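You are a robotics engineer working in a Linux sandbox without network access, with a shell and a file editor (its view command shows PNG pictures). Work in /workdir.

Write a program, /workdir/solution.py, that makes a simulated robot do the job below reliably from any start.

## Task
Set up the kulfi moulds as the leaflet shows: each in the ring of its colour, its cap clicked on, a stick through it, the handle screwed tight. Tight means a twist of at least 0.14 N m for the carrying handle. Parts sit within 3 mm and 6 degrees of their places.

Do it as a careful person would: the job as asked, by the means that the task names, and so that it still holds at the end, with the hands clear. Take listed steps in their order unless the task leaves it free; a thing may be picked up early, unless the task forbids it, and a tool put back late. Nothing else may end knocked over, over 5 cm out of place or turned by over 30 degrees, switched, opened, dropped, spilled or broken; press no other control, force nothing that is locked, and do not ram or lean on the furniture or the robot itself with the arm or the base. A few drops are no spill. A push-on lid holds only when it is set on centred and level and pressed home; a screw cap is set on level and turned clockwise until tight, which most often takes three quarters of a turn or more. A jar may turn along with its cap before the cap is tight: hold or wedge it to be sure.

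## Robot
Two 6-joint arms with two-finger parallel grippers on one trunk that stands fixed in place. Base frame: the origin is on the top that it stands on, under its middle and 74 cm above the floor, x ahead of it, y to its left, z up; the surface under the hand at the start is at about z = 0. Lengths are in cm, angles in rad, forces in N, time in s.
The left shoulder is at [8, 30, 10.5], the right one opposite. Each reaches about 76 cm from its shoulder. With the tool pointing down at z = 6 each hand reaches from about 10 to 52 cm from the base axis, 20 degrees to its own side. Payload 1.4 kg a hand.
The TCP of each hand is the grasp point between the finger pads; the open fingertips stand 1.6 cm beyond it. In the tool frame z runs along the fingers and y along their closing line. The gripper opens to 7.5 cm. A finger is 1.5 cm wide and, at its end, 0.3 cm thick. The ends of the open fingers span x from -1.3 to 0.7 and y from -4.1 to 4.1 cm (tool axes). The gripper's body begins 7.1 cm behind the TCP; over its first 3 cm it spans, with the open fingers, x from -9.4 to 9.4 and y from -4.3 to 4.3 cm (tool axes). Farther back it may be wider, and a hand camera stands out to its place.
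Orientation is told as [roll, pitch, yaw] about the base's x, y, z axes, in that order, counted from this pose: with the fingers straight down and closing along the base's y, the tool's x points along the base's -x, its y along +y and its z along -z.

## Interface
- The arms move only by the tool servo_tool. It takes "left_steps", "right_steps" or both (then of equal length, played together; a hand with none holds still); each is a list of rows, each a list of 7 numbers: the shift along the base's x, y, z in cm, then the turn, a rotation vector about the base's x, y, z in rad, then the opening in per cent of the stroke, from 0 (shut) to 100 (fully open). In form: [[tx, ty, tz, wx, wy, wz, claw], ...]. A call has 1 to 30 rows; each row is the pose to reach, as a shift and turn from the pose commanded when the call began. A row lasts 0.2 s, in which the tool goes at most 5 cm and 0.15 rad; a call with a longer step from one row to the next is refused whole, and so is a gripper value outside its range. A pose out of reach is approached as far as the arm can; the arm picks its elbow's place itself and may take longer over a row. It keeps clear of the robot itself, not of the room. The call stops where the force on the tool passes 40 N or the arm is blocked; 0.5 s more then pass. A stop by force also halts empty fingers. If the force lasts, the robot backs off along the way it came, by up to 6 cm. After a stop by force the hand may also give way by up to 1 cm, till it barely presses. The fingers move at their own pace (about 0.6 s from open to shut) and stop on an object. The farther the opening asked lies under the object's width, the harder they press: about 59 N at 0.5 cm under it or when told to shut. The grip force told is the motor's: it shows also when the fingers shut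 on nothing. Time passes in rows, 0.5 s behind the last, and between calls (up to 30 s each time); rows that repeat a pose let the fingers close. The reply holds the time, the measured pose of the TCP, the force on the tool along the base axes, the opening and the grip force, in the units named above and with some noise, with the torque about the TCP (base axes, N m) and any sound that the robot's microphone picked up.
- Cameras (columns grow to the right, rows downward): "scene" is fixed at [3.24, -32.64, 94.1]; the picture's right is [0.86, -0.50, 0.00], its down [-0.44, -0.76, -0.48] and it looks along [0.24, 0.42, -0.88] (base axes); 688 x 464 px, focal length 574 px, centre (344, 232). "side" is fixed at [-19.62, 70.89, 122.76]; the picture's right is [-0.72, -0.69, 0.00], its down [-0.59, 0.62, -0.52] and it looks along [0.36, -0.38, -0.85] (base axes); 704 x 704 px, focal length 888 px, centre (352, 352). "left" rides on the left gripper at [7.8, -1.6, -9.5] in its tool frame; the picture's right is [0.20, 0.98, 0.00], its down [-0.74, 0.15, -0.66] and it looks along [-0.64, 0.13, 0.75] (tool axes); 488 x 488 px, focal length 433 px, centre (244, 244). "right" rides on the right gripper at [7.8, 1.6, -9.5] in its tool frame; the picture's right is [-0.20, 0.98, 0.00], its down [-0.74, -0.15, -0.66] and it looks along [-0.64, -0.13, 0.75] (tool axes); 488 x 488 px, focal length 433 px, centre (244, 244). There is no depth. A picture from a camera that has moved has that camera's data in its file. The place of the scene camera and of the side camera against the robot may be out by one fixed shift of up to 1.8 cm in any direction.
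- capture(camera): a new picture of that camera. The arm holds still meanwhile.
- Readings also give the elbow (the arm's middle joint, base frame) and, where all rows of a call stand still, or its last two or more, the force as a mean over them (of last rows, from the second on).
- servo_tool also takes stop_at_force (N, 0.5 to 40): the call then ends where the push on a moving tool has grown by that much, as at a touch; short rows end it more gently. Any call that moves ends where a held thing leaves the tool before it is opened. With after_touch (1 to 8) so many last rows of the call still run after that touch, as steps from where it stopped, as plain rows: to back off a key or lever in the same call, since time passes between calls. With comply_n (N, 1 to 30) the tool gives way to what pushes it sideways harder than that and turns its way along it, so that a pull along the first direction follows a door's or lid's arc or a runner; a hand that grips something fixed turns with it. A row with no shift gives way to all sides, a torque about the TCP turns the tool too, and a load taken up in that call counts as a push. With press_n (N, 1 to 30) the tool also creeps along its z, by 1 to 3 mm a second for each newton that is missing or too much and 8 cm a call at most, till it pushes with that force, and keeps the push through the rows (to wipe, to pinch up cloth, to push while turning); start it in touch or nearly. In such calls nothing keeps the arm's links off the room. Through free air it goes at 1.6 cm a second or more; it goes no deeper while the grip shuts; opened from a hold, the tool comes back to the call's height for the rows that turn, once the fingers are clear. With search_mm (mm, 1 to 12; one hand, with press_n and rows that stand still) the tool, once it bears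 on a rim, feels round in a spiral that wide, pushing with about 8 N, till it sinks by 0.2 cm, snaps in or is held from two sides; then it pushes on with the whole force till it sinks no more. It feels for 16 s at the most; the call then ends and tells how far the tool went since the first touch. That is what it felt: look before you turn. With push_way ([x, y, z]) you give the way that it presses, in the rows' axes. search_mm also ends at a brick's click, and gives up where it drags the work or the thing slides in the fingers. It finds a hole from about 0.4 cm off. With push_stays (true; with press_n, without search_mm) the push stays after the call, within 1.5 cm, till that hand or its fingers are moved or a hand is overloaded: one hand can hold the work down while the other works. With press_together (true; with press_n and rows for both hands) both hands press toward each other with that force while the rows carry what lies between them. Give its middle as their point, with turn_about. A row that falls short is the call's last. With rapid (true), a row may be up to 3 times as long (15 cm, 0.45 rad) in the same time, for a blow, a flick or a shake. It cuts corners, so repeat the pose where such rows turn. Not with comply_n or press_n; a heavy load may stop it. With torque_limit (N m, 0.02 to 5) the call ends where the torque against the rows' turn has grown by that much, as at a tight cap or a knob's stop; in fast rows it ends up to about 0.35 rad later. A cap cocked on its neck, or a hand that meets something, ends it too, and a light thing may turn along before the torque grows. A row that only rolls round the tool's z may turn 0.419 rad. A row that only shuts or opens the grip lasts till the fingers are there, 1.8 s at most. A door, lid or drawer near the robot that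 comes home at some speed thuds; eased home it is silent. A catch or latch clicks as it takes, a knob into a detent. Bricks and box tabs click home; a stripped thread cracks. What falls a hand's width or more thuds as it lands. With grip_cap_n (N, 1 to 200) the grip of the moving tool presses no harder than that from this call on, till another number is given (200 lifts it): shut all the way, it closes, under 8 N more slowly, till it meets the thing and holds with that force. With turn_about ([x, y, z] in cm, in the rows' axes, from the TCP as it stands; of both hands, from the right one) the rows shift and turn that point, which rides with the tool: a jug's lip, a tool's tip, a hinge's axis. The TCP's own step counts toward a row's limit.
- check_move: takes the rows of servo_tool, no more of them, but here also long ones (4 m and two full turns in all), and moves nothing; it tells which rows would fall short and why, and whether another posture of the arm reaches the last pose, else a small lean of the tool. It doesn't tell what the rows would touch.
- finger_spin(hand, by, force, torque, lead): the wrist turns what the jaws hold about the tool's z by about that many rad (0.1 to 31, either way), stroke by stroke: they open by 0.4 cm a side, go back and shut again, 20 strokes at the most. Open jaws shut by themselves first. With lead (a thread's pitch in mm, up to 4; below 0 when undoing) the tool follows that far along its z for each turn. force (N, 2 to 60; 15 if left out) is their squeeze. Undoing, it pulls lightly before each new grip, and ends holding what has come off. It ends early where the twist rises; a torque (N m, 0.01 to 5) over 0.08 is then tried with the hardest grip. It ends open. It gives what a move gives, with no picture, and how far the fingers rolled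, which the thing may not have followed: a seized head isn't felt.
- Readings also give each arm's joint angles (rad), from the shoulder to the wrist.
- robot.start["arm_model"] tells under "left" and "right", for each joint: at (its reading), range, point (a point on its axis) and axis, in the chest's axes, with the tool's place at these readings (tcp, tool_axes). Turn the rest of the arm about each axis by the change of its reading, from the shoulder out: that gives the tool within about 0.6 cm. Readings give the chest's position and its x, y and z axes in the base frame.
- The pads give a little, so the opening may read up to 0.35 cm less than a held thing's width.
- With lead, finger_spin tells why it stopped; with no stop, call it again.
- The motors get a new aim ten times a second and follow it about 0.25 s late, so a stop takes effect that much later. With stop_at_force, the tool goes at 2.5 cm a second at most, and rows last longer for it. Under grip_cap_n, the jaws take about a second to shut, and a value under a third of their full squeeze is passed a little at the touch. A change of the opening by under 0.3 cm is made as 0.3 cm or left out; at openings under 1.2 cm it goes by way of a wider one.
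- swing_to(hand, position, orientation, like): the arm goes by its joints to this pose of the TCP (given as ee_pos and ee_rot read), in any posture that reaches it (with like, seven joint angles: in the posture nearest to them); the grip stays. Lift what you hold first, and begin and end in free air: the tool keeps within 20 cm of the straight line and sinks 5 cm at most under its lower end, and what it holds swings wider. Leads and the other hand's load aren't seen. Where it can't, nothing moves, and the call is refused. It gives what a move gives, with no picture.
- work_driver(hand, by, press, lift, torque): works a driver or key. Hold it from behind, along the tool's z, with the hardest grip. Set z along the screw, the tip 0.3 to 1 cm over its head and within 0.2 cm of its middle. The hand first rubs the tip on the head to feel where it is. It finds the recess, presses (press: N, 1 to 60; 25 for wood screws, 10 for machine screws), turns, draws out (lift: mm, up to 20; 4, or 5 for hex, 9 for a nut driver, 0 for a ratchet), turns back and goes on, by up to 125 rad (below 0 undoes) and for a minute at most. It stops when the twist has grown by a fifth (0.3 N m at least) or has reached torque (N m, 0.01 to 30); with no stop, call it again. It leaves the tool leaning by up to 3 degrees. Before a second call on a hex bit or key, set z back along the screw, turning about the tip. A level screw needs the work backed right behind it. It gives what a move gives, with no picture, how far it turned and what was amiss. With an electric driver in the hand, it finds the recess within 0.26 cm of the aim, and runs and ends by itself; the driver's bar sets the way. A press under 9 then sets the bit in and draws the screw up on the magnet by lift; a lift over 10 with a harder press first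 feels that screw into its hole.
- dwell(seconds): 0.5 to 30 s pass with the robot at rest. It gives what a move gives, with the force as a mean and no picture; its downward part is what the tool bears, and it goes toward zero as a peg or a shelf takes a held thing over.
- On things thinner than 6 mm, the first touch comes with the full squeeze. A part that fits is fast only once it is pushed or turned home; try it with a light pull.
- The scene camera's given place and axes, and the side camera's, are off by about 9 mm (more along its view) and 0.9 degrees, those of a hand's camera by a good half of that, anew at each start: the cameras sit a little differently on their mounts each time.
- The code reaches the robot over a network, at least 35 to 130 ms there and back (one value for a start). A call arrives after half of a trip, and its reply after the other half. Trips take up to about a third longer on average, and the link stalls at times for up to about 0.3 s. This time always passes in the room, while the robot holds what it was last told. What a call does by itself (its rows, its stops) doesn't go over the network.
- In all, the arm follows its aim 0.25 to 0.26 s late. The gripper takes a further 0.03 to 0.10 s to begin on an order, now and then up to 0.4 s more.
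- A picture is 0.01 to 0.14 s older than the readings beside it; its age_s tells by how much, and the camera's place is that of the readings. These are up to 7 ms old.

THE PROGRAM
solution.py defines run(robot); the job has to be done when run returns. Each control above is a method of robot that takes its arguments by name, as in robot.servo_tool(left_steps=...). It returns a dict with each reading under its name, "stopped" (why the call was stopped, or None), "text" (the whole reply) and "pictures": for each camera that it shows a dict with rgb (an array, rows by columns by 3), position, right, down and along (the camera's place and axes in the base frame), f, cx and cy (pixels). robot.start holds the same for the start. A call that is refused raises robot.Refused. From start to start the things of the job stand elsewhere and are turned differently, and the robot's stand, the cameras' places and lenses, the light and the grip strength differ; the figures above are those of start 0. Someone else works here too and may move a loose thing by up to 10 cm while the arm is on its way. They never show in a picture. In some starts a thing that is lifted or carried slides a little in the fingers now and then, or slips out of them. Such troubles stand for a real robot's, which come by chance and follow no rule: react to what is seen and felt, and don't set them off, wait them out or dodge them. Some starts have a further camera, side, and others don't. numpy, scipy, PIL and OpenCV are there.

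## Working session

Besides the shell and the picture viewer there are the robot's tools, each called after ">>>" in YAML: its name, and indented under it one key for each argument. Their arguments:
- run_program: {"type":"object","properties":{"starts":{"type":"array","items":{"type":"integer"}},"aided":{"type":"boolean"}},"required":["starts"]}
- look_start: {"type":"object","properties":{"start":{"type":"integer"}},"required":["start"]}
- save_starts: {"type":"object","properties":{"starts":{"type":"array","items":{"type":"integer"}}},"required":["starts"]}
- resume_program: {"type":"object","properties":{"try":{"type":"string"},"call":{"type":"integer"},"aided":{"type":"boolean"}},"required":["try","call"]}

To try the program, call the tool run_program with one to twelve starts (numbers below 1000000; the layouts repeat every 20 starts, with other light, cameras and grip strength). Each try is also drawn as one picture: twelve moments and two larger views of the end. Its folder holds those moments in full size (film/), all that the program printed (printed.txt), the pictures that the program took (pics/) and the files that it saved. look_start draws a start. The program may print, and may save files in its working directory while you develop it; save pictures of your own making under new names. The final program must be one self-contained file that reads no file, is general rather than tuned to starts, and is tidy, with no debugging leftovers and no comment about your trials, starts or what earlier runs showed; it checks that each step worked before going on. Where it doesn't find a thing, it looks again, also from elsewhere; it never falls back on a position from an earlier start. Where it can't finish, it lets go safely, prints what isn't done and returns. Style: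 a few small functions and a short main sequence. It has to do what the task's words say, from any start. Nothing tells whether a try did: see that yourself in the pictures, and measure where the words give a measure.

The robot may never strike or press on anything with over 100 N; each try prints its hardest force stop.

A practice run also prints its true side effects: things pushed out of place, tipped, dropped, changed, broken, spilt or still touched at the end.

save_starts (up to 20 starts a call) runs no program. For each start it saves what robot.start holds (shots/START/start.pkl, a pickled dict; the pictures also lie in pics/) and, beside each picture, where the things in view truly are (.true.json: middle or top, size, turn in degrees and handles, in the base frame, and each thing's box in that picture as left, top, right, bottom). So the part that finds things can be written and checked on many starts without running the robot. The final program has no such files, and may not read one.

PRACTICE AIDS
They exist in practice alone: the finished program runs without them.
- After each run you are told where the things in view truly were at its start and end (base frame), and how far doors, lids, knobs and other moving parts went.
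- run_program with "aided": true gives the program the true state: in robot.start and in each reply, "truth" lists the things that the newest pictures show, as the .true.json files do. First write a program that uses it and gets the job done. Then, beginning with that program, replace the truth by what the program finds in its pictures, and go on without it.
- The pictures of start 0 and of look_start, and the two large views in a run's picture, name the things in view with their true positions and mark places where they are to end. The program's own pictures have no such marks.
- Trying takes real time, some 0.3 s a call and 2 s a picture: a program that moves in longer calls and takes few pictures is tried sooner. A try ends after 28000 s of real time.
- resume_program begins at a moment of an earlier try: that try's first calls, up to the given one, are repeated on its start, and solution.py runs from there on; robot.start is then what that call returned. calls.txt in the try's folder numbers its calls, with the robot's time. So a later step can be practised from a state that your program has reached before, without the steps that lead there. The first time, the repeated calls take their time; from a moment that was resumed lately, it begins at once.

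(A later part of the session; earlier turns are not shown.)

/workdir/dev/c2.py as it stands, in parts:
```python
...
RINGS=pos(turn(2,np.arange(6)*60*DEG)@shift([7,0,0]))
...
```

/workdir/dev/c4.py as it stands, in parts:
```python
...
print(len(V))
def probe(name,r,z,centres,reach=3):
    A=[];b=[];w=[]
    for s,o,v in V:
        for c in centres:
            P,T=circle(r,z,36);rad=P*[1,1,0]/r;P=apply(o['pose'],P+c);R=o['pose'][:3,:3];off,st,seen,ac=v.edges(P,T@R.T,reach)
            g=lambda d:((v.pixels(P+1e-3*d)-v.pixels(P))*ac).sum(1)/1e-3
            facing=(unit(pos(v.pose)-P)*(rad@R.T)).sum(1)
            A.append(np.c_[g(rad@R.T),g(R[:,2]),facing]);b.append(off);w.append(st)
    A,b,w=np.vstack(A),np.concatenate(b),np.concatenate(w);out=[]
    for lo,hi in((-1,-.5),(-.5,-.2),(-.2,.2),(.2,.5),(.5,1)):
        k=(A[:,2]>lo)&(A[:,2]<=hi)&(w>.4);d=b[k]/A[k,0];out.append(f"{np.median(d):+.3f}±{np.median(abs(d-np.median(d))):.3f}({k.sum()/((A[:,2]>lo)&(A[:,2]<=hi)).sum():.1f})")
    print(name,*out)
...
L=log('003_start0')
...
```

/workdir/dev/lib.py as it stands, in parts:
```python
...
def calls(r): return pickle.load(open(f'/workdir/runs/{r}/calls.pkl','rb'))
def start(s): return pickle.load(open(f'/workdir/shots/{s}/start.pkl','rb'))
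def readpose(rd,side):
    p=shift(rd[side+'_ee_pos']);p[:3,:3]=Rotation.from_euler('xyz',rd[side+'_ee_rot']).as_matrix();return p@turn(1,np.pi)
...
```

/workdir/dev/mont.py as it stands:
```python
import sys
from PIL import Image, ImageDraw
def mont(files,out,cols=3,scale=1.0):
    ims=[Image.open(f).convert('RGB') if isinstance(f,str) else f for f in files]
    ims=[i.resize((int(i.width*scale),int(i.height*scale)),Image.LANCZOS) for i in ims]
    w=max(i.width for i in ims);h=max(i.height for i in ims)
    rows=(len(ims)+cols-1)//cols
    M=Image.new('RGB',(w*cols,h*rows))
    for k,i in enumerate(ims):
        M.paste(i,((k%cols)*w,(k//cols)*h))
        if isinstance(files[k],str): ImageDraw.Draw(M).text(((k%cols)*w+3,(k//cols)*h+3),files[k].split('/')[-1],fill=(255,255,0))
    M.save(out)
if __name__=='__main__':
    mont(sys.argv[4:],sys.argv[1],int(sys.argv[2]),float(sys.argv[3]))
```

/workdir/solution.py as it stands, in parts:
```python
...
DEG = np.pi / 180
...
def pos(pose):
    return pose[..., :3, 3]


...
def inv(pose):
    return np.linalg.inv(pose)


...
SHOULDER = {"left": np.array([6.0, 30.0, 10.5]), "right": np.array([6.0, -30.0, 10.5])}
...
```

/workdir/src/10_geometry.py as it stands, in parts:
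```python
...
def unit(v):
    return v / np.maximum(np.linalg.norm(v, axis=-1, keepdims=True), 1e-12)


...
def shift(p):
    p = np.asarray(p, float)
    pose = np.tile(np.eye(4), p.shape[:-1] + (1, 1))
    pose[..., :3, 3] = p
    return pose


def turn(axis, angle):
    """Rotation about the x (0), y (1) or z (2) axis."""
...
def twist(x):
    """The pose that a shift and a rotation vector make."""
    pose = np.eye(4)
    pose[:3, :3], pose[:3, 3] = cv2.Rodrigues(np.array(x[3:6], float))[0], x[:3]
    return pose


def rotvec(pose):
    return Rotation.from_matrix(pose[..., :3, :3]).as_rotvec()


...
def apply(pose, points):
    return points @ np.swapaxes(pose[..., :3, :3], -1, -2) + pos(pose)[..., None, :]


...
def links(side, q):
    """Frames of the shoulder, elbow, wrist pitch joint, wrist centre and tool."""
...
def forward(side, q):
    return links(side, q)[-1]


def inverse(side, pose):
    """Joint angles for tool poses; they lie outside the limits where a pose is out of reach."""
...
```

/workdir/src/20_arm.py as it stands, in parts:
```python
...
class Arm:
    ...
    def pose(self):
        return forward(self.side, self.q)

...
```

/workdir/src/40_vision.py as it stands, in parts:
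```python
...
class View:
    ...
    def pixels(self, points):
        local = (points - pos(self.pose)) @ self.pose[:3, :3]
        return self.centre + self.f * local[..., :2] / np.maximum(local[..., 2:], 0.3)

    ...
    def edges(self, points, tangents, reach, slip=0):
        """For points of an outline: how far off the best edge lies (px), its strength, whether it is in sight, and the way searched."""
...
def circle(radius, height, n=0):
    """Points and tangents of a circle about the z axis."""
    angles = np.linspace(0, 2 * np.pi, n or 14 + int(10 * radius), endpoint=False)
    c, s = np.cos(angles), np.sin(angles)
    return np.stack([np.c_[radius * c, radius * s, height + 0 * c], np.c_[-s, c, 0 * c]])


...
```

```bash
cd /workdir && cat > dev/c3.py <<'EOF'
exec(open('dev/lib.py').read())
D=pickle.load(open('/tmp/c2.pkl','rb'))
def gravity(side,q):
    def h(q):
        sh,el,pi,wr,tool=links(side,q)
        return .9*pos(sh@shift([0,0,13]))[...,2]+1.0*pos(el@shift([12,0,5]))[...,2]+.5*pos(wr)[...,2]+.9*pos(tool@shift([-3.6,0,-9]))[...,2]
    return np.stack([(h(q+1e-4*e)-h(q))/1e-4 for e in np.eye(6)],-1)*9.81/100
def run(mode,show=False,detail=(),bias=np.zeros(6),T0=np.array([1,.3,.3,.1,.05,.02])):
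  ALL=[];PAR=[];COST=0
  for s,d in D.items():
    for side in('left','right'):
        O=[o for o in d['obs'] if o['side']==side and o['support']>.75 and o['seen']>100];given,m,sp=d[side]
        q=inverse(side,np.array([o['tool'] for o in O]));cam=np.array([o['cam'] for o in O]);Z=np.array([o['pose'] for o in O])
        W=np.array([np.linalg.cholesky(np.linalg.inv(o['spread']*2+np.diag([.03]*3+[.001]*3)**2)).T for o in O]);G=gravity(side,q);Lm=np.linalg.cholesky(sp*2)
        on=lambda k,v:np.array(v)*(1 if k in mode else 1e-6)
        sig=np.r_[[3*DEG]*6,on('sag',[.004]*6),on('base',[1.5]*3),on('tilt',[.02]*2),on('tcp',[1]*3),.01,on('gain',[.02]*6),on('back',[.012]*6),on('foc',[.02])]
        def parts(x):
            y=x[6:]*sig;mt=shift(pos(m))@twist(-Lm@x[:6]-bias)@shift(-pos(m))@m
            B=shift(SHOULDER[side])@twist([*y[12:17],0])@shift(-SHOULDER[side]);S=d['S']@turn(2,y[20])
            P=cam@inv(B@forward(side,q+y[:6]-y[6:12]*G+y[21:27]*q-y[27:33]*np.tanh(G/T0))@shift(y[17:20])@mt)@S
            return np.c_[pos(Z)-pos(P)+y[33]*(pos(Z)-pos(cam)),rotvec(Z@inv(P))]
        res=lambda x:np.r_[np.einsum('nij,nj->ni',W,parts(x)).ravel(),x]
        x=np.zeros(6+len(sig))
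        for it in range(6):
            r=res(x);J=np.array([(res(x+1e-4*e)-r)/1e-4 for e in np.eye(len(x))]).T;w=1/(1+(r/4)**2)**(.5*(it>1));w[-len(x):]=1;H=J.T@(J*w[:,None]);x=x-np.linalg.solve(H,J.T@(w*r))
        r=res(x);COST+=(w*r*r).sum()+np.linalg.slogdet(H)[1]
        e=parts(x);ALL.append(np.c_[e[:,:3],e[:,3:]/DEG,(r[:e.size].reshape(-1,6)**2).sum(1)]);y=x[6:]*sig;PAR.append(np.r_[Lm@x[:6],y])
        if show: print(s,side[0],len(O),y[:6]/DEG,y[27:33]/DEG,y[12:15],np.sqrt((ALL[-1]**2).mean(0))[:6],ALL[-1][:,6].mean().round(1))
        if (s,side) in detail: print(np.c_[[o['i'] for o in O],ALL[-1],G[:,1:]])
  A=np.vstack(ALL);P=np.array(PAR);print(f'{mode:22s}','rms',np.sqrt((A[:,:6]**2).mean(0)),'chi',np.median(A[:,6]).round(1),A[:,6].mean().round(1),'cost',COST.round())
  return P
if __name__=='__main__':
  for mode in('','base','base sag','base back','base tilt','base gain','base tcp','base foc','base sag back','base tilt back','base tilt back sag','base tilt back sag foc','base tilt back sag tcp gain foc'):
    P=run(mode);print('     mount',P[:,:3].mean(0),P[:,3:6].mean(0)/DEG,'sag',P[:,13:18].mean(0)*1000,'back',P[:,34:39].mean(0)/DEG,'tcp',P[:,23:26].mean(0),P[:,39].mean().round(4))
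EOF
time python3 dev/c3.py
```

```text
                       rms [0.2  0.26 0.25 0.48 0.47 0.24] chi 56.9 130.8 cost 6580.0
     mount [-0.09 -0.1  -0.15] [-0.28  0.78 -0.33] sag [ 0.  0. -0.  0.  0.] back [ 0.  0. -0.  0.  0.] tcp [-0.  0. -0.] 0.0
base                   rms [0.13 0.15 0.15 0.41 0.48 0.22] chi 34.0 54.2 cost 4877.0
     mount [-0.06 -0.1  -0.15] [-0.27  0.67 -0.29] sag [ 0.  0. -0.  0.  0.] back [ 0.  0. -0.  0.  0.] tcp [-0.  0.  0.] 0.0
base sag               rms [0.11 0.11 0.1  0.34 0.38 0.2 ] chi 21.2 30.1 cost 3914.0
     mount [-0.05 -0.09 -0.12] [-0.26  0.55 -0.29] sag [2.85 1.74 1.72 7.05 0.5 ] back [0. 0. 0. 0. 0.] tcp [-0.  0. -0.] 0.0
base back              rms [0.11 0.1  0.1  0.3  0.39 0.18] chi 18.4 26.1 cost 3608.0
     mount [-0.03 -0.08 -0.08] [-0.23  0.33 -0.24] sag [ 0.  0.  0. -0.  0.] back [ 0.37  0.03  0.12  0.35 -0.01] tcp [-0.  0.  0.] 0.0
base tilt              rms [0.13 0.14 0.13 0.34 0.3  0.19] chi 22.7 42.4 cost 4247.0
     mount [-0.08 -0.08 -0.14] [-0.22  0.72 -0.24] sag [ 0.  0. -0.  0.  0.] back [ 0.  0. -0.  0.  0.] tcp [-0. -0. -0.] 0.0
base gain              rms [0.1  0.13 0.11 0.33 0.36 0.19] chi 18.5 26.8 cost 3985.0
     mount [-0.05 -0.1  -0.12] [-0.28  0.58 -0.3 ] sag [ 0.  0. -0.  0. -0.] back [ 0.  0.  0.  0. -0.] tcp [-0.  0. -0.] 0.0
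base tcp               rms [0.12 0.15 0.13 0.41 0.47 0.2 ] chi 27.5 45.5 cost 4690.0
     mount [-0.06 -0.1  -0.12] [-0.27  0.59 -0.29] sag [ 0.  0. -0.  0. -0.] back [ 0.  0. -0.  0. -0.] tcp [-0.15 -0.02  0.19] 0.0
base foc               rms [0.11 0.13 0.15 0.44 0.48 0.21] chi 36.4 46.4 cost 4674.0
     mount [-0.05 -0.1  -0.11] [-0.28  0.5  -0.3 ] sag [ 0.  0. -0.  0. -0.] back [ 0. -0.  0.  0. -0.] tcp [ 0. -0.  0.] 0.0118
base sag back          rms [0.09 0.09 0.09 0.29 0.36 0.17] chi 13.7 19.4 cost 3386.0
     mount [-0.02 -0.09 -0.06] [-0.24  0.26 -0.25] sag [ 0.94  1.25  3.16 -1.54  0.04] back [ 0.29  0.02  0.06  0.44 -0.04] tcp [-0.  0. -0.] 0.0
base tilt back         rms [0.09 0.09 0.08 0.21 0.23 0.15] chi 10.7 17.9 cost 3172.0
     mount [-0.04 -0.07 -0.07] [-0.21  0.35 -0.22] sag [ 0.  0.  0. -0. -0.] back [ 0.31  0.02  0.1   0.39 -0.02] tcp [-0. -0. -0.] 0.0
base tilt back sag     rms [0.07 0.08 0.07 0.2  0.22 0.15] chi 7.5 12.3 cost 3023.0
     mount [-0.03 -0.08 -0.06] [-0.23  0.3  -0.25] sag [ 0.68  0.38  2.27 -0.39 -0.09] back [ 0.27  0.02  0.07  0.44 -0.03] tcp [-0. -0. -0.] 0.0
base tilt back sag foc rms [0.07 0.08 0.07 0.19 0.21 0.14] chi 7.3 11.4 cost 3016.0
     mount [-0.03 -0.08 -0.06] [-0.23  0.28 -0.25] sag [ 0.45  0.7   1.88 -0.13 -0.14] back [ 0.27 -0.    0.06  0.39 -0.05] tcp [-0. -0. -0.] 0.005
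base tilt back sag tcp gain foc rms [0.05 0.06 0.05 0.17 0.16 0.1 ] chi 2.9 5.3 cost 3014.0
     mount [-0.02 -0.04 -0.05] [-0.13  0.22 -0.13] sag [-0.01 -0.92  0.13  0.25 -0.04] back [ 0.28 -0.01  0.08  0.4  -0.21] tcp [-0.02 -0.04 -0.03] 0.006
real	0m8.817s
user	0m8.946s
sys	0m0.024s
```

```bash
cd /workdir && cat > dev/c6.py <<'EOF'
exec(open('dev/c3.py').read().split("if __name__")[0])
bias=np.r_[-.02,-.1,-.06,np.array([-.28,.3,-.3])*DEG]
P=run('base tilt back sag',bias=bias,detail=[(0,'left'),(5,'left')]);k=0
for s,d in D.items():
    for side in('left','right'):
        y=P[k,6:];k+=1;T=readpose(start(s),side);q=inverse(side,T);G=gravity(side,q)
        B=shift(SHOULDER[side])@twist([*y[12:17],0])@shift(-SHOULDER[side])
        F=B@forward(side,q+y[:6]-y[6:12]*G-y[27:33]*np.tanh(G/np.array([1,.3,.3,.1,.05,.02])))
        print(s,side[0],'off',y[:6]/DEG,'back',y[[28,31]]/DEG,'shift',y[12:15],'tilt',y[15:17]/DEG,'start err',pos(F)-pos(T),rotvec(F@inv(T))/DEG)
print(P[:,:3].mean(0),P[:,3:6].mean(0)/DEG)
EOF
python3 dev/c6.py
```

```text
[[ 4.   -0.1  -0.15  0.    0.2   0.2  -0.18 42.59 -3.   -4.75 -0.2  -0.52 -0.03]
 [ 5.    0.16  0.03 -0.06  0.17 -0.04  0.1  24.12 -0.94 -4.87 -0.55 -0.44 -0.02]
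 [ 6.   -0.01  0.02  0.02  0.33  0.09  0.1   3.26 -2.35 -5.13 -0.78 -0.31 -0.03]
 [ 8.   -0.07  0.02  0.09  0.15  0.19  0.13  6.36  1.21 -4.26 -1.21 -0.02 -0.05]
 [ 9.   -0.02  0.04 -0.   -0.06 -0.04 -0.11  4.1   0.91 -4.63 -1.04  0.1   0.04]
 [10.    0.06  0.01  0.02 -0.12 -0.11  0.    4.8  -4.39 -4.88 -0.53  0.15  0.02]
 [12.   -0.13  0.02  0.06 -0.41  0.37 -0.05 13.7   0.56 -5.   -0.75  0.5   0.03]]
[[ 4.    0.02 -0.06 -0.06 -0.21  0.18 -0.07  3.9   0.55 -5.03 -0.78  0.49  0.03]
 [ 5.   -0.03  0.08  0.05  0.21 -0.01 -0.05  8.85  1.04 -4.31 -1.18 -0.03 -0.05]
 [ 6.   -0.01  0.01  0.01 -0.11  0.02  0.26 11.19 -2.34 -5.13 -0.8  -0.3  -0.03]
 [ 9.    0.   -0.06 -0.02 -0.09 -0.14  0.11  4.18 -3.04 -4.81 -0.27 -0.51 -0.04]
 [13.   -0.04  0.13  0.06 -0.09  0.11 -0.2  18.43  0.63 -4.72 -0.55 -0.59 -0.02]
 [14.   -0.02 -0.18  0.01 -0.07  0.23 -0.14 34.79 -0.46 -5.49 -1.12 -0.33 -0.05]]
base tilt back sag     rms [0.07 0.08 0.07 0.2  0.22 0.14] chi 7.4 12.2 cost 2955.0
0 l off [-0.67 -0.57  0.57 -3.02  2.06  3.67] back [0.51 0.56] shift [-0.44 -0.51  0.39] tilt [-0.18 -1.16] start err [ 0.53 -0.01  0.01] [ 2.01 -2.88 -4.29]
0 r off [-0.23 -0.29  0.16  1.81  1.02  3.57] back [0.54 0.31] shift [ 0.77 -0.27  0.02] tilt [ 0.01 -0.68] start err [-0.26  0.15  0.04] [ 0.83  2.4  -3.83]
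1 l off [-0.33 -0.2   0.46  2.1   2.07  1.68] back [0.38 0.31] shift [ 0.76 -0.24  0.17] tilt [ 0.09 -0.57] start err [-0.27  0.32  0.29] [ 2.2   2.44 -2.08]
1 r off [-0.42  0.53 -1.8   5.57 -0.7  -1.46] back [0.09 0.43] shift [ 2.04  0.36 -0.82] tilt [ 0.27 -0.86] start err [ 0.75  1.83 -0.42] [4.76 2.07 1.1 ]
3 l off [-0.66  0.35  0.23 -0.95  0.48 -0.97] back [0.35 0.32] shift [-0.39  0.37 -0.11] tilt [ 0.34 -0.97] start err [0.15 0.05 0.25] [ 0.87 -1.79  0.31]
3 r off [-0.05 -1.19  2.59 -0.19 -0.95  2.09] back [0.3  0.32] shift [0.31 0.27 0.29] tilt [-0.48 -0.71] start err [-0.37  0.12  0.39] [-1.53  0.33 -2.12]
5 l off [-0.48 -0.41 -0.94 -3.15 -1.13  3.23] back [0.16 0.67] shift [-1.13  0.36  0.18] tilt [ 0.81 -1.17] start err [-0.01  0.01  0.03] [-0.17 -3.03 -3.72]
5 r off [-0.23  0.04  2.   -1.45  0.76  1.38] back [-0.47  0.4 ] shift [ 0.05 -0.11  0.46] tilt [ 0.09 -1.06] start err [-0.13  0.06 -0.06] [ 0.74  0.09 -1.62]
7 l off [ 0.14  0.2   1.46  0.22 -2.23 -1.69] back [0.53 0.26] shift [0.43 0.5  0.35] tilt [ 0.45 -0.6 ] start err [ 0.29 -0.19  0.37] [-1.7   0.37  1.87]
7 r off [-0.06 -0.47 -0.53 -0.34 -1.07  0.63] back [0.38 0.25] shift [-0.54  0.03  0.06] tilt [-0.6  -0.18] start err [-0.27 -0.26  0.1 ] [-1.71 -0.59 -0.67]
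9 l off [-0.62  0.84 -0.55 -2.06 -0.34 -1.  ] back [0.32 0.11] shift [-1.07  0.98 -0.39] tilt [ 1.49 -1.26] start err [ 0.03  0.4  -0.13] [ 1.13 -2.92  0.35]
9 r off [-0.26 -0.54  0.42  0.61  1.43 -0.29] back [0.42 0.34] shift [ 0.34  0.09 -0.05] tilt [ 0.18 -0.86] start err [-0.07  0.3   0.17] [ 1.55  0.47 -0.01]
12 l off [-1.02 -0.97  1.14 -2.82  0.44 -1.21] back [0.48 0.76] shift [-1.09  0.47  0.33] tilt [ 0.25 -0.41] start err [-0.27 -0.08  0.43] [ 0.78 -2.92  0.19]
12 r off [-0.35 -1.27  1.75 -1.62  0.05 -0.86] back [0.33 0.38] shift [-0.71  0.14  0.23] tilt [-0.58 -0.21] start err [-0.47 -0.12  0.14] [-0.59 -1.27  0.52]
14 l off [-0.06  0.47  0.61  1.   -0.64 -0.9 ] back [0.59 0.25] shift [ 0.29  0.33 -0.17] tilt [-0.04 -0.81] start err [-0.04  0.06  0.39] [-0.61  0.1   0.85]
14 r off [-0.4  -0.44  2.16 -0.67  0.13 -2.56] back [-0.26  0.4 ] shift [0.65 0.34 0.49] tilt [-0.23 -1.37] start err [-0.05 -0.07  0.12] [-0.12  0.77  2.15]
[ 0.01 -0.   -0.02] [-0.    0.05  0.  ]
```

```bash
cd /workdir && cat > dev/c7.py <<'EOF'
exec(open('dev/c3.py').read().split("def run(")[0])
for cam in('scene','side'):
    R=[]
    for s,d in D.items():
        for o in d['obs']:
            if o['side']==cam and o['support']>.8 and o['i']<2: R.append(np.r_[pos(o['pose'])-pos(d['S']),rotvec(o['pose']@inv(d['S']))/DEG,np.sqrt(np.diag(o['spread']))[3:5]/DEG,rotvec(d['S'])[2]/DEG])
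    print(cam);print(np.array(R));print(np.mean(R,0))
st=start(0);print(st['arm_model']['left'] if 'arm_model' in st else st.keys())
EOF
python3 dev/c7.py; cat dev/kin0.py | head -30
```

```text
scene
[[  -2.72   -0.15    1.36    0.61    1.13   -0.5     0.26    0.24   30.  ]
 [   1.34   -0.      1.44    0.45    0.13    0.07    0.21    0.21   30.  ]
 [  -3.16    1.54   -0.1     0.2     0.23    1.06    0.18    0.18   30.  ]
 [  -1.25    1.2    -0.04    0.57    1.04   -0.14    0.18    0.18   30.  ]
 [  -3.03    0.84   -0.18    0.19    0.63    0.56    0.35    0.35 -150.  ]
 [   2.69    0.79    0.64    0.64    0.02   -0.81    0.24    0.24   30.  ]]
[-1.02  0.7   0.52  0.45  0.53  0.04  0.24  0.23 -0.  ]
side
[[   2.55    0.94    1.78    0.55   -0.28   -0.48    0.22    0.21   30.  ]
 [  -0.47   -1.52    0.71   -0.45   -0.07    0.02    0.46    0.45  128.  ]
 [  -0.93    0.87    0.8     0.48    0.21    0.01    0.2     0.19   30.  ]
 [  -0.14   -0.73    0.75   -0.12   -0.4    -0.02    0.17    0.17 -150.  ]]
[ 0.25 -0.11  1.01  0.12 -0.14 -0.12  0.26  0.26  9.5 ]
{'at': [0.0089, 0.43912, 0.0, 1.32977, 1.38282, 1.55945, 0.01222], 'range': [[-2.58309, 3.01942], [-1.53589, 2.05949], [0.0, 0.0], [0.03491, 3.05433], [-1.53589, 1.53589], [0.03491, 3.10669], [-2.05949, 2.05949]], 'point': [[6.0, 30.0, -4.09], [8.0, 29.98, 0.0], [8.0, 29.98, 0.0], [19.22, 29.88, 23.9], [44.42, 29.66, 24.96], [48.3, 29.62, 17.52], [44.31, 29.62, 14.03]], 'axis': [[0.0, 0.0, -1.0], [0.0089, 1.0, 0.0], [0.0, 0.0, 0.0], [0.0089, 1.0, 0.0], [0.0089, 1.0, 0.0], [0.9999, -0.0089, -0.01], [0.0101, 0.0112, 0.9999]], 'slides': [False, False, False, False, False, False, False], 'tcp': [39.78, 29.46, 0.98], 'tool_axes': [[-0.9999, -0.0033, 0.0102], [-0.0034, 0.9999, -0.0112], [-0.0101, -0.0112, -0.9999]]}
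import numpy as np,pickle
from scipy.spatial.transform import Rotation as Rot
np.set_printoptions(precision=3,suppress=True,linewidth=160)
R0=np.diag([-1.,1,-1])
def RR(rpy): return Rot.from_euler('xyz',rpy).as_matrix()@R0
def fk(m,q,chest=np.array([0,0,10.5]),pts=False):
    R=np.eye(3);t=np.zeros(3);P=[];A=[]
    for i in range(7):
        a=np.array(m['axis'][i]);p=np.array(m['point'][i])
        P.append(R@p+t+chest);A.append(R@a)
        if not a.any(): continue
        r=Rot.from_rotvec(a/np.linalg.norm(a)*(q[i]-m['at'][i])).as_matrix()
        t=R@(p-r@p)+t;R=R@r
    T=np.array(m['tool_axes']).T
    if pts: return R@np.array(m['tcp'])+t+chest,R@T,np.array(P),np.array(A)
    return R@np.array(m['tcp'])+t+chest,R@T
if __name__=='__main__':
    for s in (0,1,7):
        st=pickle.load(open(f'shots/{s}/start.pkl','rb'))
        for side in ('left','right'):
            m=st['arm_model'][side]
            p,R,P,A=fk(m,[0,0,0,np.pi/2,0,np.pi/2,0],pts=True)
            print(side,p,'\n',R,'\n',np.c_[P,A]) if s==0 else print(p,P[4])
            print(RR(st[side+'_ee_rot'])-np.array(m['tool_axes']).T) if s==1 else 0
    m=pickle.load(open(f'shots/0/start.pkl','rb'))['arm_model']['left']
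    p,R=fk(m,[-0.799, 0.049, 0.0, 1.977, 0.997, 1.454, -0.784]);print(p,Rot.from_matrix(R@R0).as_euler('xyz'),'[24.5, 50.66, 7.0] [0.002, -0.166, 0.009]')
```

```bash
cd /workdir && cat > dev/c8.py <<'EOF'
exec(open('dev/c4.py').read().split("def probe")[0])
names='f k1 cx cy aspect ro lip plate_r plate_z ri1 zi1 ri2 zi2'.split()+[f'{a}{k}' for k in range(6) for a in 'xyz']
def model(v,pose,g):
    eye=pos(inv(pose)@v.pose);L=[]
    for k,c in enumerate(RINGS):
        c=c+g[13+3*k:16+3*k]
        P,T=circle(2.756+g[5],5,36);near=((eye-c)*P*[1,1,0]).sum(1)>7.6;P[near,2]-=g[6];L.append(np.stack([P+c,T]))
        P,T=circle(1.95+g[9],5+g[10],24);P2,_=circle(1.81+g[11],4.65+g[12],24);f=(unit(eye-c)*P*[1,1,0]).sum(1)/1.95
        f0=(unit(eye0-RINGS[k])*circle(1,0,24)[0]).sum(1)
        L.append(np.stack([P+c,T])[:,f0>.4]);L.append(np.stack([P2+c,T])[:,f0<.1])
    P,T=circle(10+g[7],4.9+g[8],90);L.append(np.stack([P,T])[:,(unit(eye0)*circle(1,0,90)[0]).sum(1)<.2])
    P,T=np.concatenate(L,1);return apply(pose,P),T@pose[:3,:3].T
def proj(v,P,g):
    u=(v.pixels(P)-v.centre)/v.f;return v.centre+g[2:4]+v.f*(1+g[0])*u*(1+g[1]*(u*u).sum(1,keepdims=True))*[1,1+g[4]]
for free in([5,6,7,8,9,11,12],[0,1,2,3,4,5,6,7,8,9,11,12],[5,6,7,8,9,11,12,*range(13,31)]):
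  g=np.zeros(31);X=[o['pose'] for s,o,v in V]
  for it in range(4):
    H=np.eye(len(free))*.1;b=np.zeros(len(free));B=[];rs=[]
    for k,(s,o,v) in enumerate(V):
        eye0=pos(inv(o['pose'])@v.pose);P,T=model(v,X[k],g);uv=proj(v,P,g);off,st,seen,ac=v.edges(P,T,2,uv-v.pixels(P))
        def f(z):
            gg=g.copy();gg[free]+=z[6:];return ((proj(v,model(v,shift(pos(X[k]))@twist(z)@shift(-pos(X[k]))@X[k],gg)[0],gg)-uv)*ac).sum(1)
        J=np.array([f(1e-4*e)/1e-4 for e in np.eye(6+len(free))]).T;w=st/(1+(off/.5)**2)**2/.09;h=J.T@(J*w[:,None]);r=J.T@(w*off);A=np.linalg.inv(h[:6,:6])
        H+=h[6:,6:]-h[6:,:6]@A@h[:6,6:];b+=r[6:]-h[6:,:6]@A@r[:6];B.append((A@r[:6],A@h[:6,6:]));rs.append(np.median(abs(off[st>.5])))
    if len(free)>20: H[7:,7:]+=np.eye(18)*400;b[7:]-=400*g[13:]
    d=np.linalg.solve(H,b);g[free]+=d
    X=[shift(pos(x))@twist(a-m@d)@shift(-pos(x))@x for x,(a,m) in zip(X,B)]
  print(np.mean(rs).round(3),' '.join(f'{names[i]}={g[i]:.4f}±{e:.4f}' for i,e in zip(free,np.sqrt(np.diag(np.linalg.inv(H))))))
  print('   tilt change',np.mean([rotvec(x@inv(o['pose']))/DEG for x,(s,o,v) in zip(X,V)],0))
EOF
time python3 dev/c8.py
```

```text
84
0.188 ro=-0.0174±0.0005 lip=0.1004±0.0019 plate_r=0.0014±0.0014 plate_z=-0.0580±0.0024 ri1=0.0113±0.0012 ri2=0.0105±0.0008 zi2=-0.0499±0.0019
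   tilt change [-0.04  0.05  0.  ]
0.187 f=-0.0019±0.0007 k1=-0.0024±0.0008 cx=0.2441±0.1784 cy=0.2518±0.1668 aspect=0.0000±0.0002 ro=-0.0173±0.0005 lip=0.1006±0.0019 plate_r=0.0017±0.0015 plate_z=-0.0565±0.0025 ri1=0.0115±0.0012 ri2=0.0106±0.0008 zi2=-0.0500±0.0019
   tilt change [-0.04  0.05 -0.  ]
0.177 ro=-0.0179±0.0080 lip=0.0982±0.0019 plate_r=0.0004±0.0292 plate_z=-0.0579±0.0206 ri1=0.0103±0.0058 ri2=0.0096±0.0054 zi2=-0.0435±0.0022 x0=0.0040±0.0205 y0=0.0028±0.0205 z0=0.0144±0.0205 x1=0.0069±0.0205 y1=0.0068±0.0205 z1=-0.0093±0.0205 x2=0.0057±0.0205 y2=0.0097±0.0205 z2=-0.0024±0.0205 x3=0.0020±0.0205 y3=0.0049±0.0205 z3=0.0195±0.0205 x4=0.0075±0.0205 y4=0.0072±0.0204 z4=0.0091±0.0205 x5=0.0065±0.0205 y5=0.0122±0.0205 z5=-0.0313±0.0205
   tilt change [-0.02  0.02  0.01]
real	0m19.641s
user	0m19.528s
sys	0m0.260s
```

```bash
cd /workdir && cat > dev/c9.py <<'EOF'
exec(open('dev/c3.py').read().split("def run(")[0])
bias=np.r_[-.02,-.1,-.06,np.array([-.28,.3,-.3])*DEG]
HOME=np.array([0,.44,1.33,1.38,0,0])
ARMS=[]
for s,d in D.items():
    for side in('left','right'):
        O=[o for o in d['obs'] if o['side']==side and o['support']>.75 and o['seen']>100];given,m,sp=d[side]
        q=np.vstack([inverse(side,np.array([o['tool'] for o in O])),HOME])
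        ARMS.append(dict(s=s,side=side,q=q,cam=np.array([o['cam'] for o in O]),Z=np.array([o['pose'] for o in O]),m=m,Lm=np.linalg.cholesky(sp*2),S=d['S'],G=gravity(side,q),
          W=np.array([np.linalg.cholesky(np.linalg.inv(o['spread']*2+np.diag([.04]*3+[.0015]*3)**2)).T for o in O])))
def go(name,csig,tilt=.4,own=0.,home=.25):
    sig=np.r_[np.array([.6,.8,1.3,2.3,1.5,2.2])*DEG,[1.5]*3,[tilt*DEG]*2,.01,[own*DEG+1e-7]*2]
    def parts(a,x,c):
        y=x[6:]*sig;c=c*csig;side=a['side'];m=a['m'];mt=shift(pos(m))@twist(-a['Lm']@x[:6]-bias-c[20:26])@shift(-pos(m))@m
        B=shift(SHOULDER[side])@twist([*y[6:9],y[9]+c[0],y[10]+c[1],0])@shift(-SHOULDER[side]);back=c[2:8]+np.array([0,y[12],0,0,y[13],0])
        T=B@forward(side,a['q']+y[:6]-c[8:14]*a['G']-back*np.tanh(a['G']/(np.array([1,.3,.3,.1,.05,.02])*np.exp(c[14:20]))))
        P=a['cam']@inv(T[:-1]@mt)@a['S']@turn(2,y[11])
        return np.c_[pos(a['Z'])-pos(P),rotvec(a['Z']@inv(P))],pos(T[-1])-pos(forward(side,HOME))-c[26:29]
    def res(a,z):
        e,h=parts(a,z[:20],z[20:]);return np.r_[np.einsum('nij,nj->ni',a['W'],e).ravel(),h/home,z[:20]]
    c=np.zeros(29);X=np.zeros((16,20))
    for it in range(7):
        H=np.eye(29);b=c.copy();B=[];cost=c@c
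        for a,x in zip(ARMS,X):
            z=np.r_[x,c];r=res(a,z);J=np.array([(res(a,z+1e-4*e)-r)/1e-4 for e in np.eye(49)]).T;w=1/(1+(r/4)**2)**.5;w[-20:]=1
            h=J.T@(J*w[:,None]);g=J.T@(w*r);A=np.linalg.inv(h[:20,:20]);H+=h[20:,20:]-h[20:,:20]@A@h[:20,20:];b+=g[20:]-h[20:,:20]@A@g[:20];B.append((A@g[:20],A@h[:20,20:]));cost+=(w*r*r).sum()-np.linalg.slogdet(A)[1]
        d=-np.linalg.solve(H,b);c=c+d;X=X-np.array([p+m@d for p,m in B])
    E=np.vstack([parts(a,x,c)[0] for a,x in zip(ARMS,X)]);cc=c*csig
    print(name,'cost',cost.round(),'rms',np.sqrt((E**2).mean(0))/np.r_[1,1,1,DEG,DEG,DEG],'\n   tilt',cc[:2]/DEG,'back',cc[2:8]/DEG,'sag',cc[8:14]*1e3,'T0',np.array([1,.3,.3,.1,.05,.02])*np.exp(cc[14:20]),'\n   mount',(bias+cc[20:26])/np.r_[1,1,1,DEG,DEG,DEG],'home',cc[26:],'X rms',np.sqrt((X**2).mean(0)))
def cs(back=1,sag=1,T=1): return np.r_[.03,.03,[.01*back+1e-8]*6,[.005*sag+1e-8]*6,[1*T+1e-8]*6,[.1]*3,[.005]*3,[.5]*3]
go('none',cs(0,0,0));go('back',cs(1,0,0));go('sag',cs(0,1,0));go('all',cs());go('all tilt.1',cs(),.1);go('all own',cs(),.2,.15)
EOF
time python3 dev/c9.py
```

```text
none cost 3098.0 rms [0.12 0.13 0.12 0.32 0.3  0.17] 
   tilt [-0.07 -0.91] back [ 0.  0.  0. -0.  0. -0.] sag [ 0.  0.  0. -0.  0. -0.] T0 [1.   0.3  0.3  0.1  0.05 0.02] 
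   mount [ 0.08 -0.07 -0.23 -0.24  0.61 -0.23] home [-0.09 -0.03  0.32] X rms [0.65 1.39 0.6  0.5  0.33 0.18 0.58 0.67 0.85 1.05 0.81 0.84 0.6  0.25 0.22 0.96 0.62 0.39 0.   0.  ]
back cost 2342.0 rms [0.09 0.09 0.08 0.23 0.22 0.16] 
   tilt [ 0.03 -0.82] back [ 0.    0.41  0.21  0.24  0.26 -0.02] sag [ 0.  0.  0.  0. -0. -0.] T0 [1.   0.3  0.3  0.1  0.05 0.02] 
   mount [ 0.04 -0.03 -0.1  -0.19  0.41 -0.08] home [0.07 0.06 0.23] X rms [0.58 1.09 0.67 0.36 0.27 0.19 0.48 0.53 0.66 0.98 0.8  0.89 0.58 0.19 0.16 0.77 0.58 0.42 0.   0.  ]
sag cost 2648.0 rms [0.1  0.11 0.1  0.26 0.26 0.16] 
   tilt [ 0.05 -0.91] back [ 0.  0.  0.  0.  0. -0.] sag [ 0.    2.38  1.39  2.8  14.04 -3.99] T0 [1.   0.3  0.3  0.1  0.05 0.02] 
   mount [ 0.11 -0.06 -0.22 -0.3   0.38 -0.18] home [-0.12  0.04  0.09] X rms [0.81 1.66 0.53 0.58 0.35 0.18 0.55 0.76 0.74 1.01 0.81 0.85 0.61 0.19 0.21 0.54 0.85 0.53 0.   0.  ]
all cost 2269.0 rms [0.08 0.08 0.08 0.23 0.22 0.15] 
   tilt [ 0.01 -0.8 ] back [ 0.    0.31  0.55 -0.03  0.47 -0.04] sag [ 0.    1.2  -0.13  3.41 -4.84 -0.59] T0 [1.   0.61 0.3  0.14 0.16 0.02] 
   mount [ 0.05 -0.06 -0.11 -0.23  0.35 -0.19] home [-0.15  0.04  0.12] X rms [0.65 1.26 0.61 0.44 0.29 0.18 0.5  0.72 0.64 0.99 0.8  0.88 0.59 0.18 0.19 0.63 0.63 0.44 0.   0.  ]
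all tilt.1 cost 2328.0 rms [0.09 0.09 0.08 0.25 0.24 0.15] 
   tilt [ 0.01 -0.79] back [ 0.    0.32  0.62 -0.06  0.47 -0.05] sag [ 0.    1.25 -0.27  4.11 -3.93 -0.47] T0 [1.   0.68 0.3  0.11 0.17 0.02] 
   mount [ 0.06 -0.05 -0.13 -0.23  0.34 -0.16] home [-0.16  0.04  0.11] X rms [0.68 1.31 0.63 0.46 0.28 0.18 0.5  0.74 0.63 0.98 0.79 0.91 0.59 0.18 0.2  0.87 0.98 0.46 0.   0.  ]
all own cost 2833.0 rms [0.29 0.29 0.15 0.41 0.36 0.29] 
   tilt [-0.02 -0.82] back [ 0.    0.29  0.58 -0.02 -0.21 -0.03] sag [ 0.    1.36 -0.14  4.05  0.33 -0.7 ] T0 [1.   0.31 0.3  0.13 0.04 0.03] 
   mount [ 0.04 -0.04 -0.11 -0.23  0.36 -0.12] home [-0.13  0.03  0.09] X rms [0.77 1.33 0.48 0.46 0.29 0.18 0.48 0.73 0.57 0.97 0.78 0.9  0.58 0.18 0.18 0.84 0.88 0.43 0.6  0.44]
real	0m7.451s
user	0m7.566s
sys	0m0.032s
```

```bash
cd /workdir && cat > dev/c10.py <<'EOF'
exec(open('dev/lib.py').read())
for s,side in((1,'right'),(5,'left'),(12,'left'),(0,'left')):
    C=[c[2] for c in calls(f'014_start{s}') if side+'_ee_pos' in c[2]];J=np.array([c[side+'_joint angles'] for c in C])[:,[0,1,3,4,5,6]];T=np.array([readpose(c,side) for c in C]);q=inverse(side,T)
    J[:,4]-=np.pi/2;sg=np.sign((J*q).sum(0));J=J*sg;F=forward(side,J);e=np.c_[pos(F)-pos(T),rotvec(F@inv(T))/DEG];print(s,side,sg,e.mean(0),e.std(0))
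EOF
python3 dev/c10.py
sed -e 's/T=B@forward(side,a\[.q.\]+y\[:6\]/T=forward(side,inverse(side,B@forward(side,a["q"]))+y[:6]/' -e "s/^go('none'.*/go('back',cs(1,0,0));go('all',cs());go('all',cs(),.1)/" dev/c9.py > dev/c9b.py; python3 dev/c9b.py
```

```text
1 right [ 1.  1.  1.  1. -1.  1.] [-0.   -0.01 -0.02  0.04  0.02  0.  ] [0.01 0.03 0.03 0.07 0.05 0.05]
5 left [-1.  1.  1.  1.  1. -1.] [ 0.   -0.01 -0.01 -0.03  0.   -0.01] [0.02 0.02 0.03 0.07 0.07 0.07]
12 left [-1.  1.  1.  1.  1. -1.] [ 0.   -0.    0.   -0.02 -0.01  0.  ] [0.02 0.02 0.03 0.06 0.05 0.06]
0 left [-1.  1.  1.  1.  1. -1.] [-0.   -0.   -0.01 -0.01  0.01  0.01] [0.02 0.02 0.03 0.06 0.04 0.07]
back cost 2395.0 rms [0.09 0.09 0.09 0.22 0.23 0.15] 
   tilt [ 0.02 -0.93] back [ 0.    0.46  0.26  0.2   0.24 -0.01] sag [ 0.  0.  0.  0. -0. -0.] T0 [1.   0.3  0.3  0.1  0.05 0.02] 
   mount [ 0.04 -0.06 -0.11 -0.2   0.43 -0.13] home [0.1  0.05 0.28] X rms [0.57 1.07 0.66 0.35 0.28 0.19 0.76 0.59 0.8  1.01 0.8  0.89 0.56 0.25 0.23 0.81 0.92 0.64 0.   0.  ]
all cost 2326.0 rms [0.08 0.08 0.09 0.22 0.23 0.15] 
   tilt [ 0.   -0.86] back [ 0.    0.37  0.3   0.11  0.41 -0.03] sag [ 0.    0.99  0.7   2.07 -6.06  0.02] T0 [1.   0.32 0.3  0.28 0.12 0.02] 
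   mount [ 0.03 -0.08 -0.08 -0.22  0.4  -0.2 ] home [0.01 0.04 0.14] X rms [0.64 1.24 0.61 0.42 0.3  0.18 0.82 0.73 0.74 1.03 0.8  0.89 0.57 0.24 0.23 0.77 0.95 0.69 0.   0.  ]
all cost 2380.0 rms [0.09 0.09 0.1  0.24 0.26 0.15] 
   tilt [ 0.02 -0.81] back [ 0.    0.37  0.36  0.01  0.4  -0.04] sag [ 0.    1.04  0.51  3.19 -4.2   0.17] T0 [1.   0.29 0.3  0.17 0.13 0.02] 
   mount [ 0.04 -0.08 -0.11 -0.22  0.38 -0.21] home [-0.03  0.03  0.13] X rms [0.67 1.29 0.63 0.45 0.3  0.18 0.82 0.79 0.71 1.02 0.8  0.91 0.57 0.22 0.24 1.07 1.3  0.68 0.   0.  ]
```

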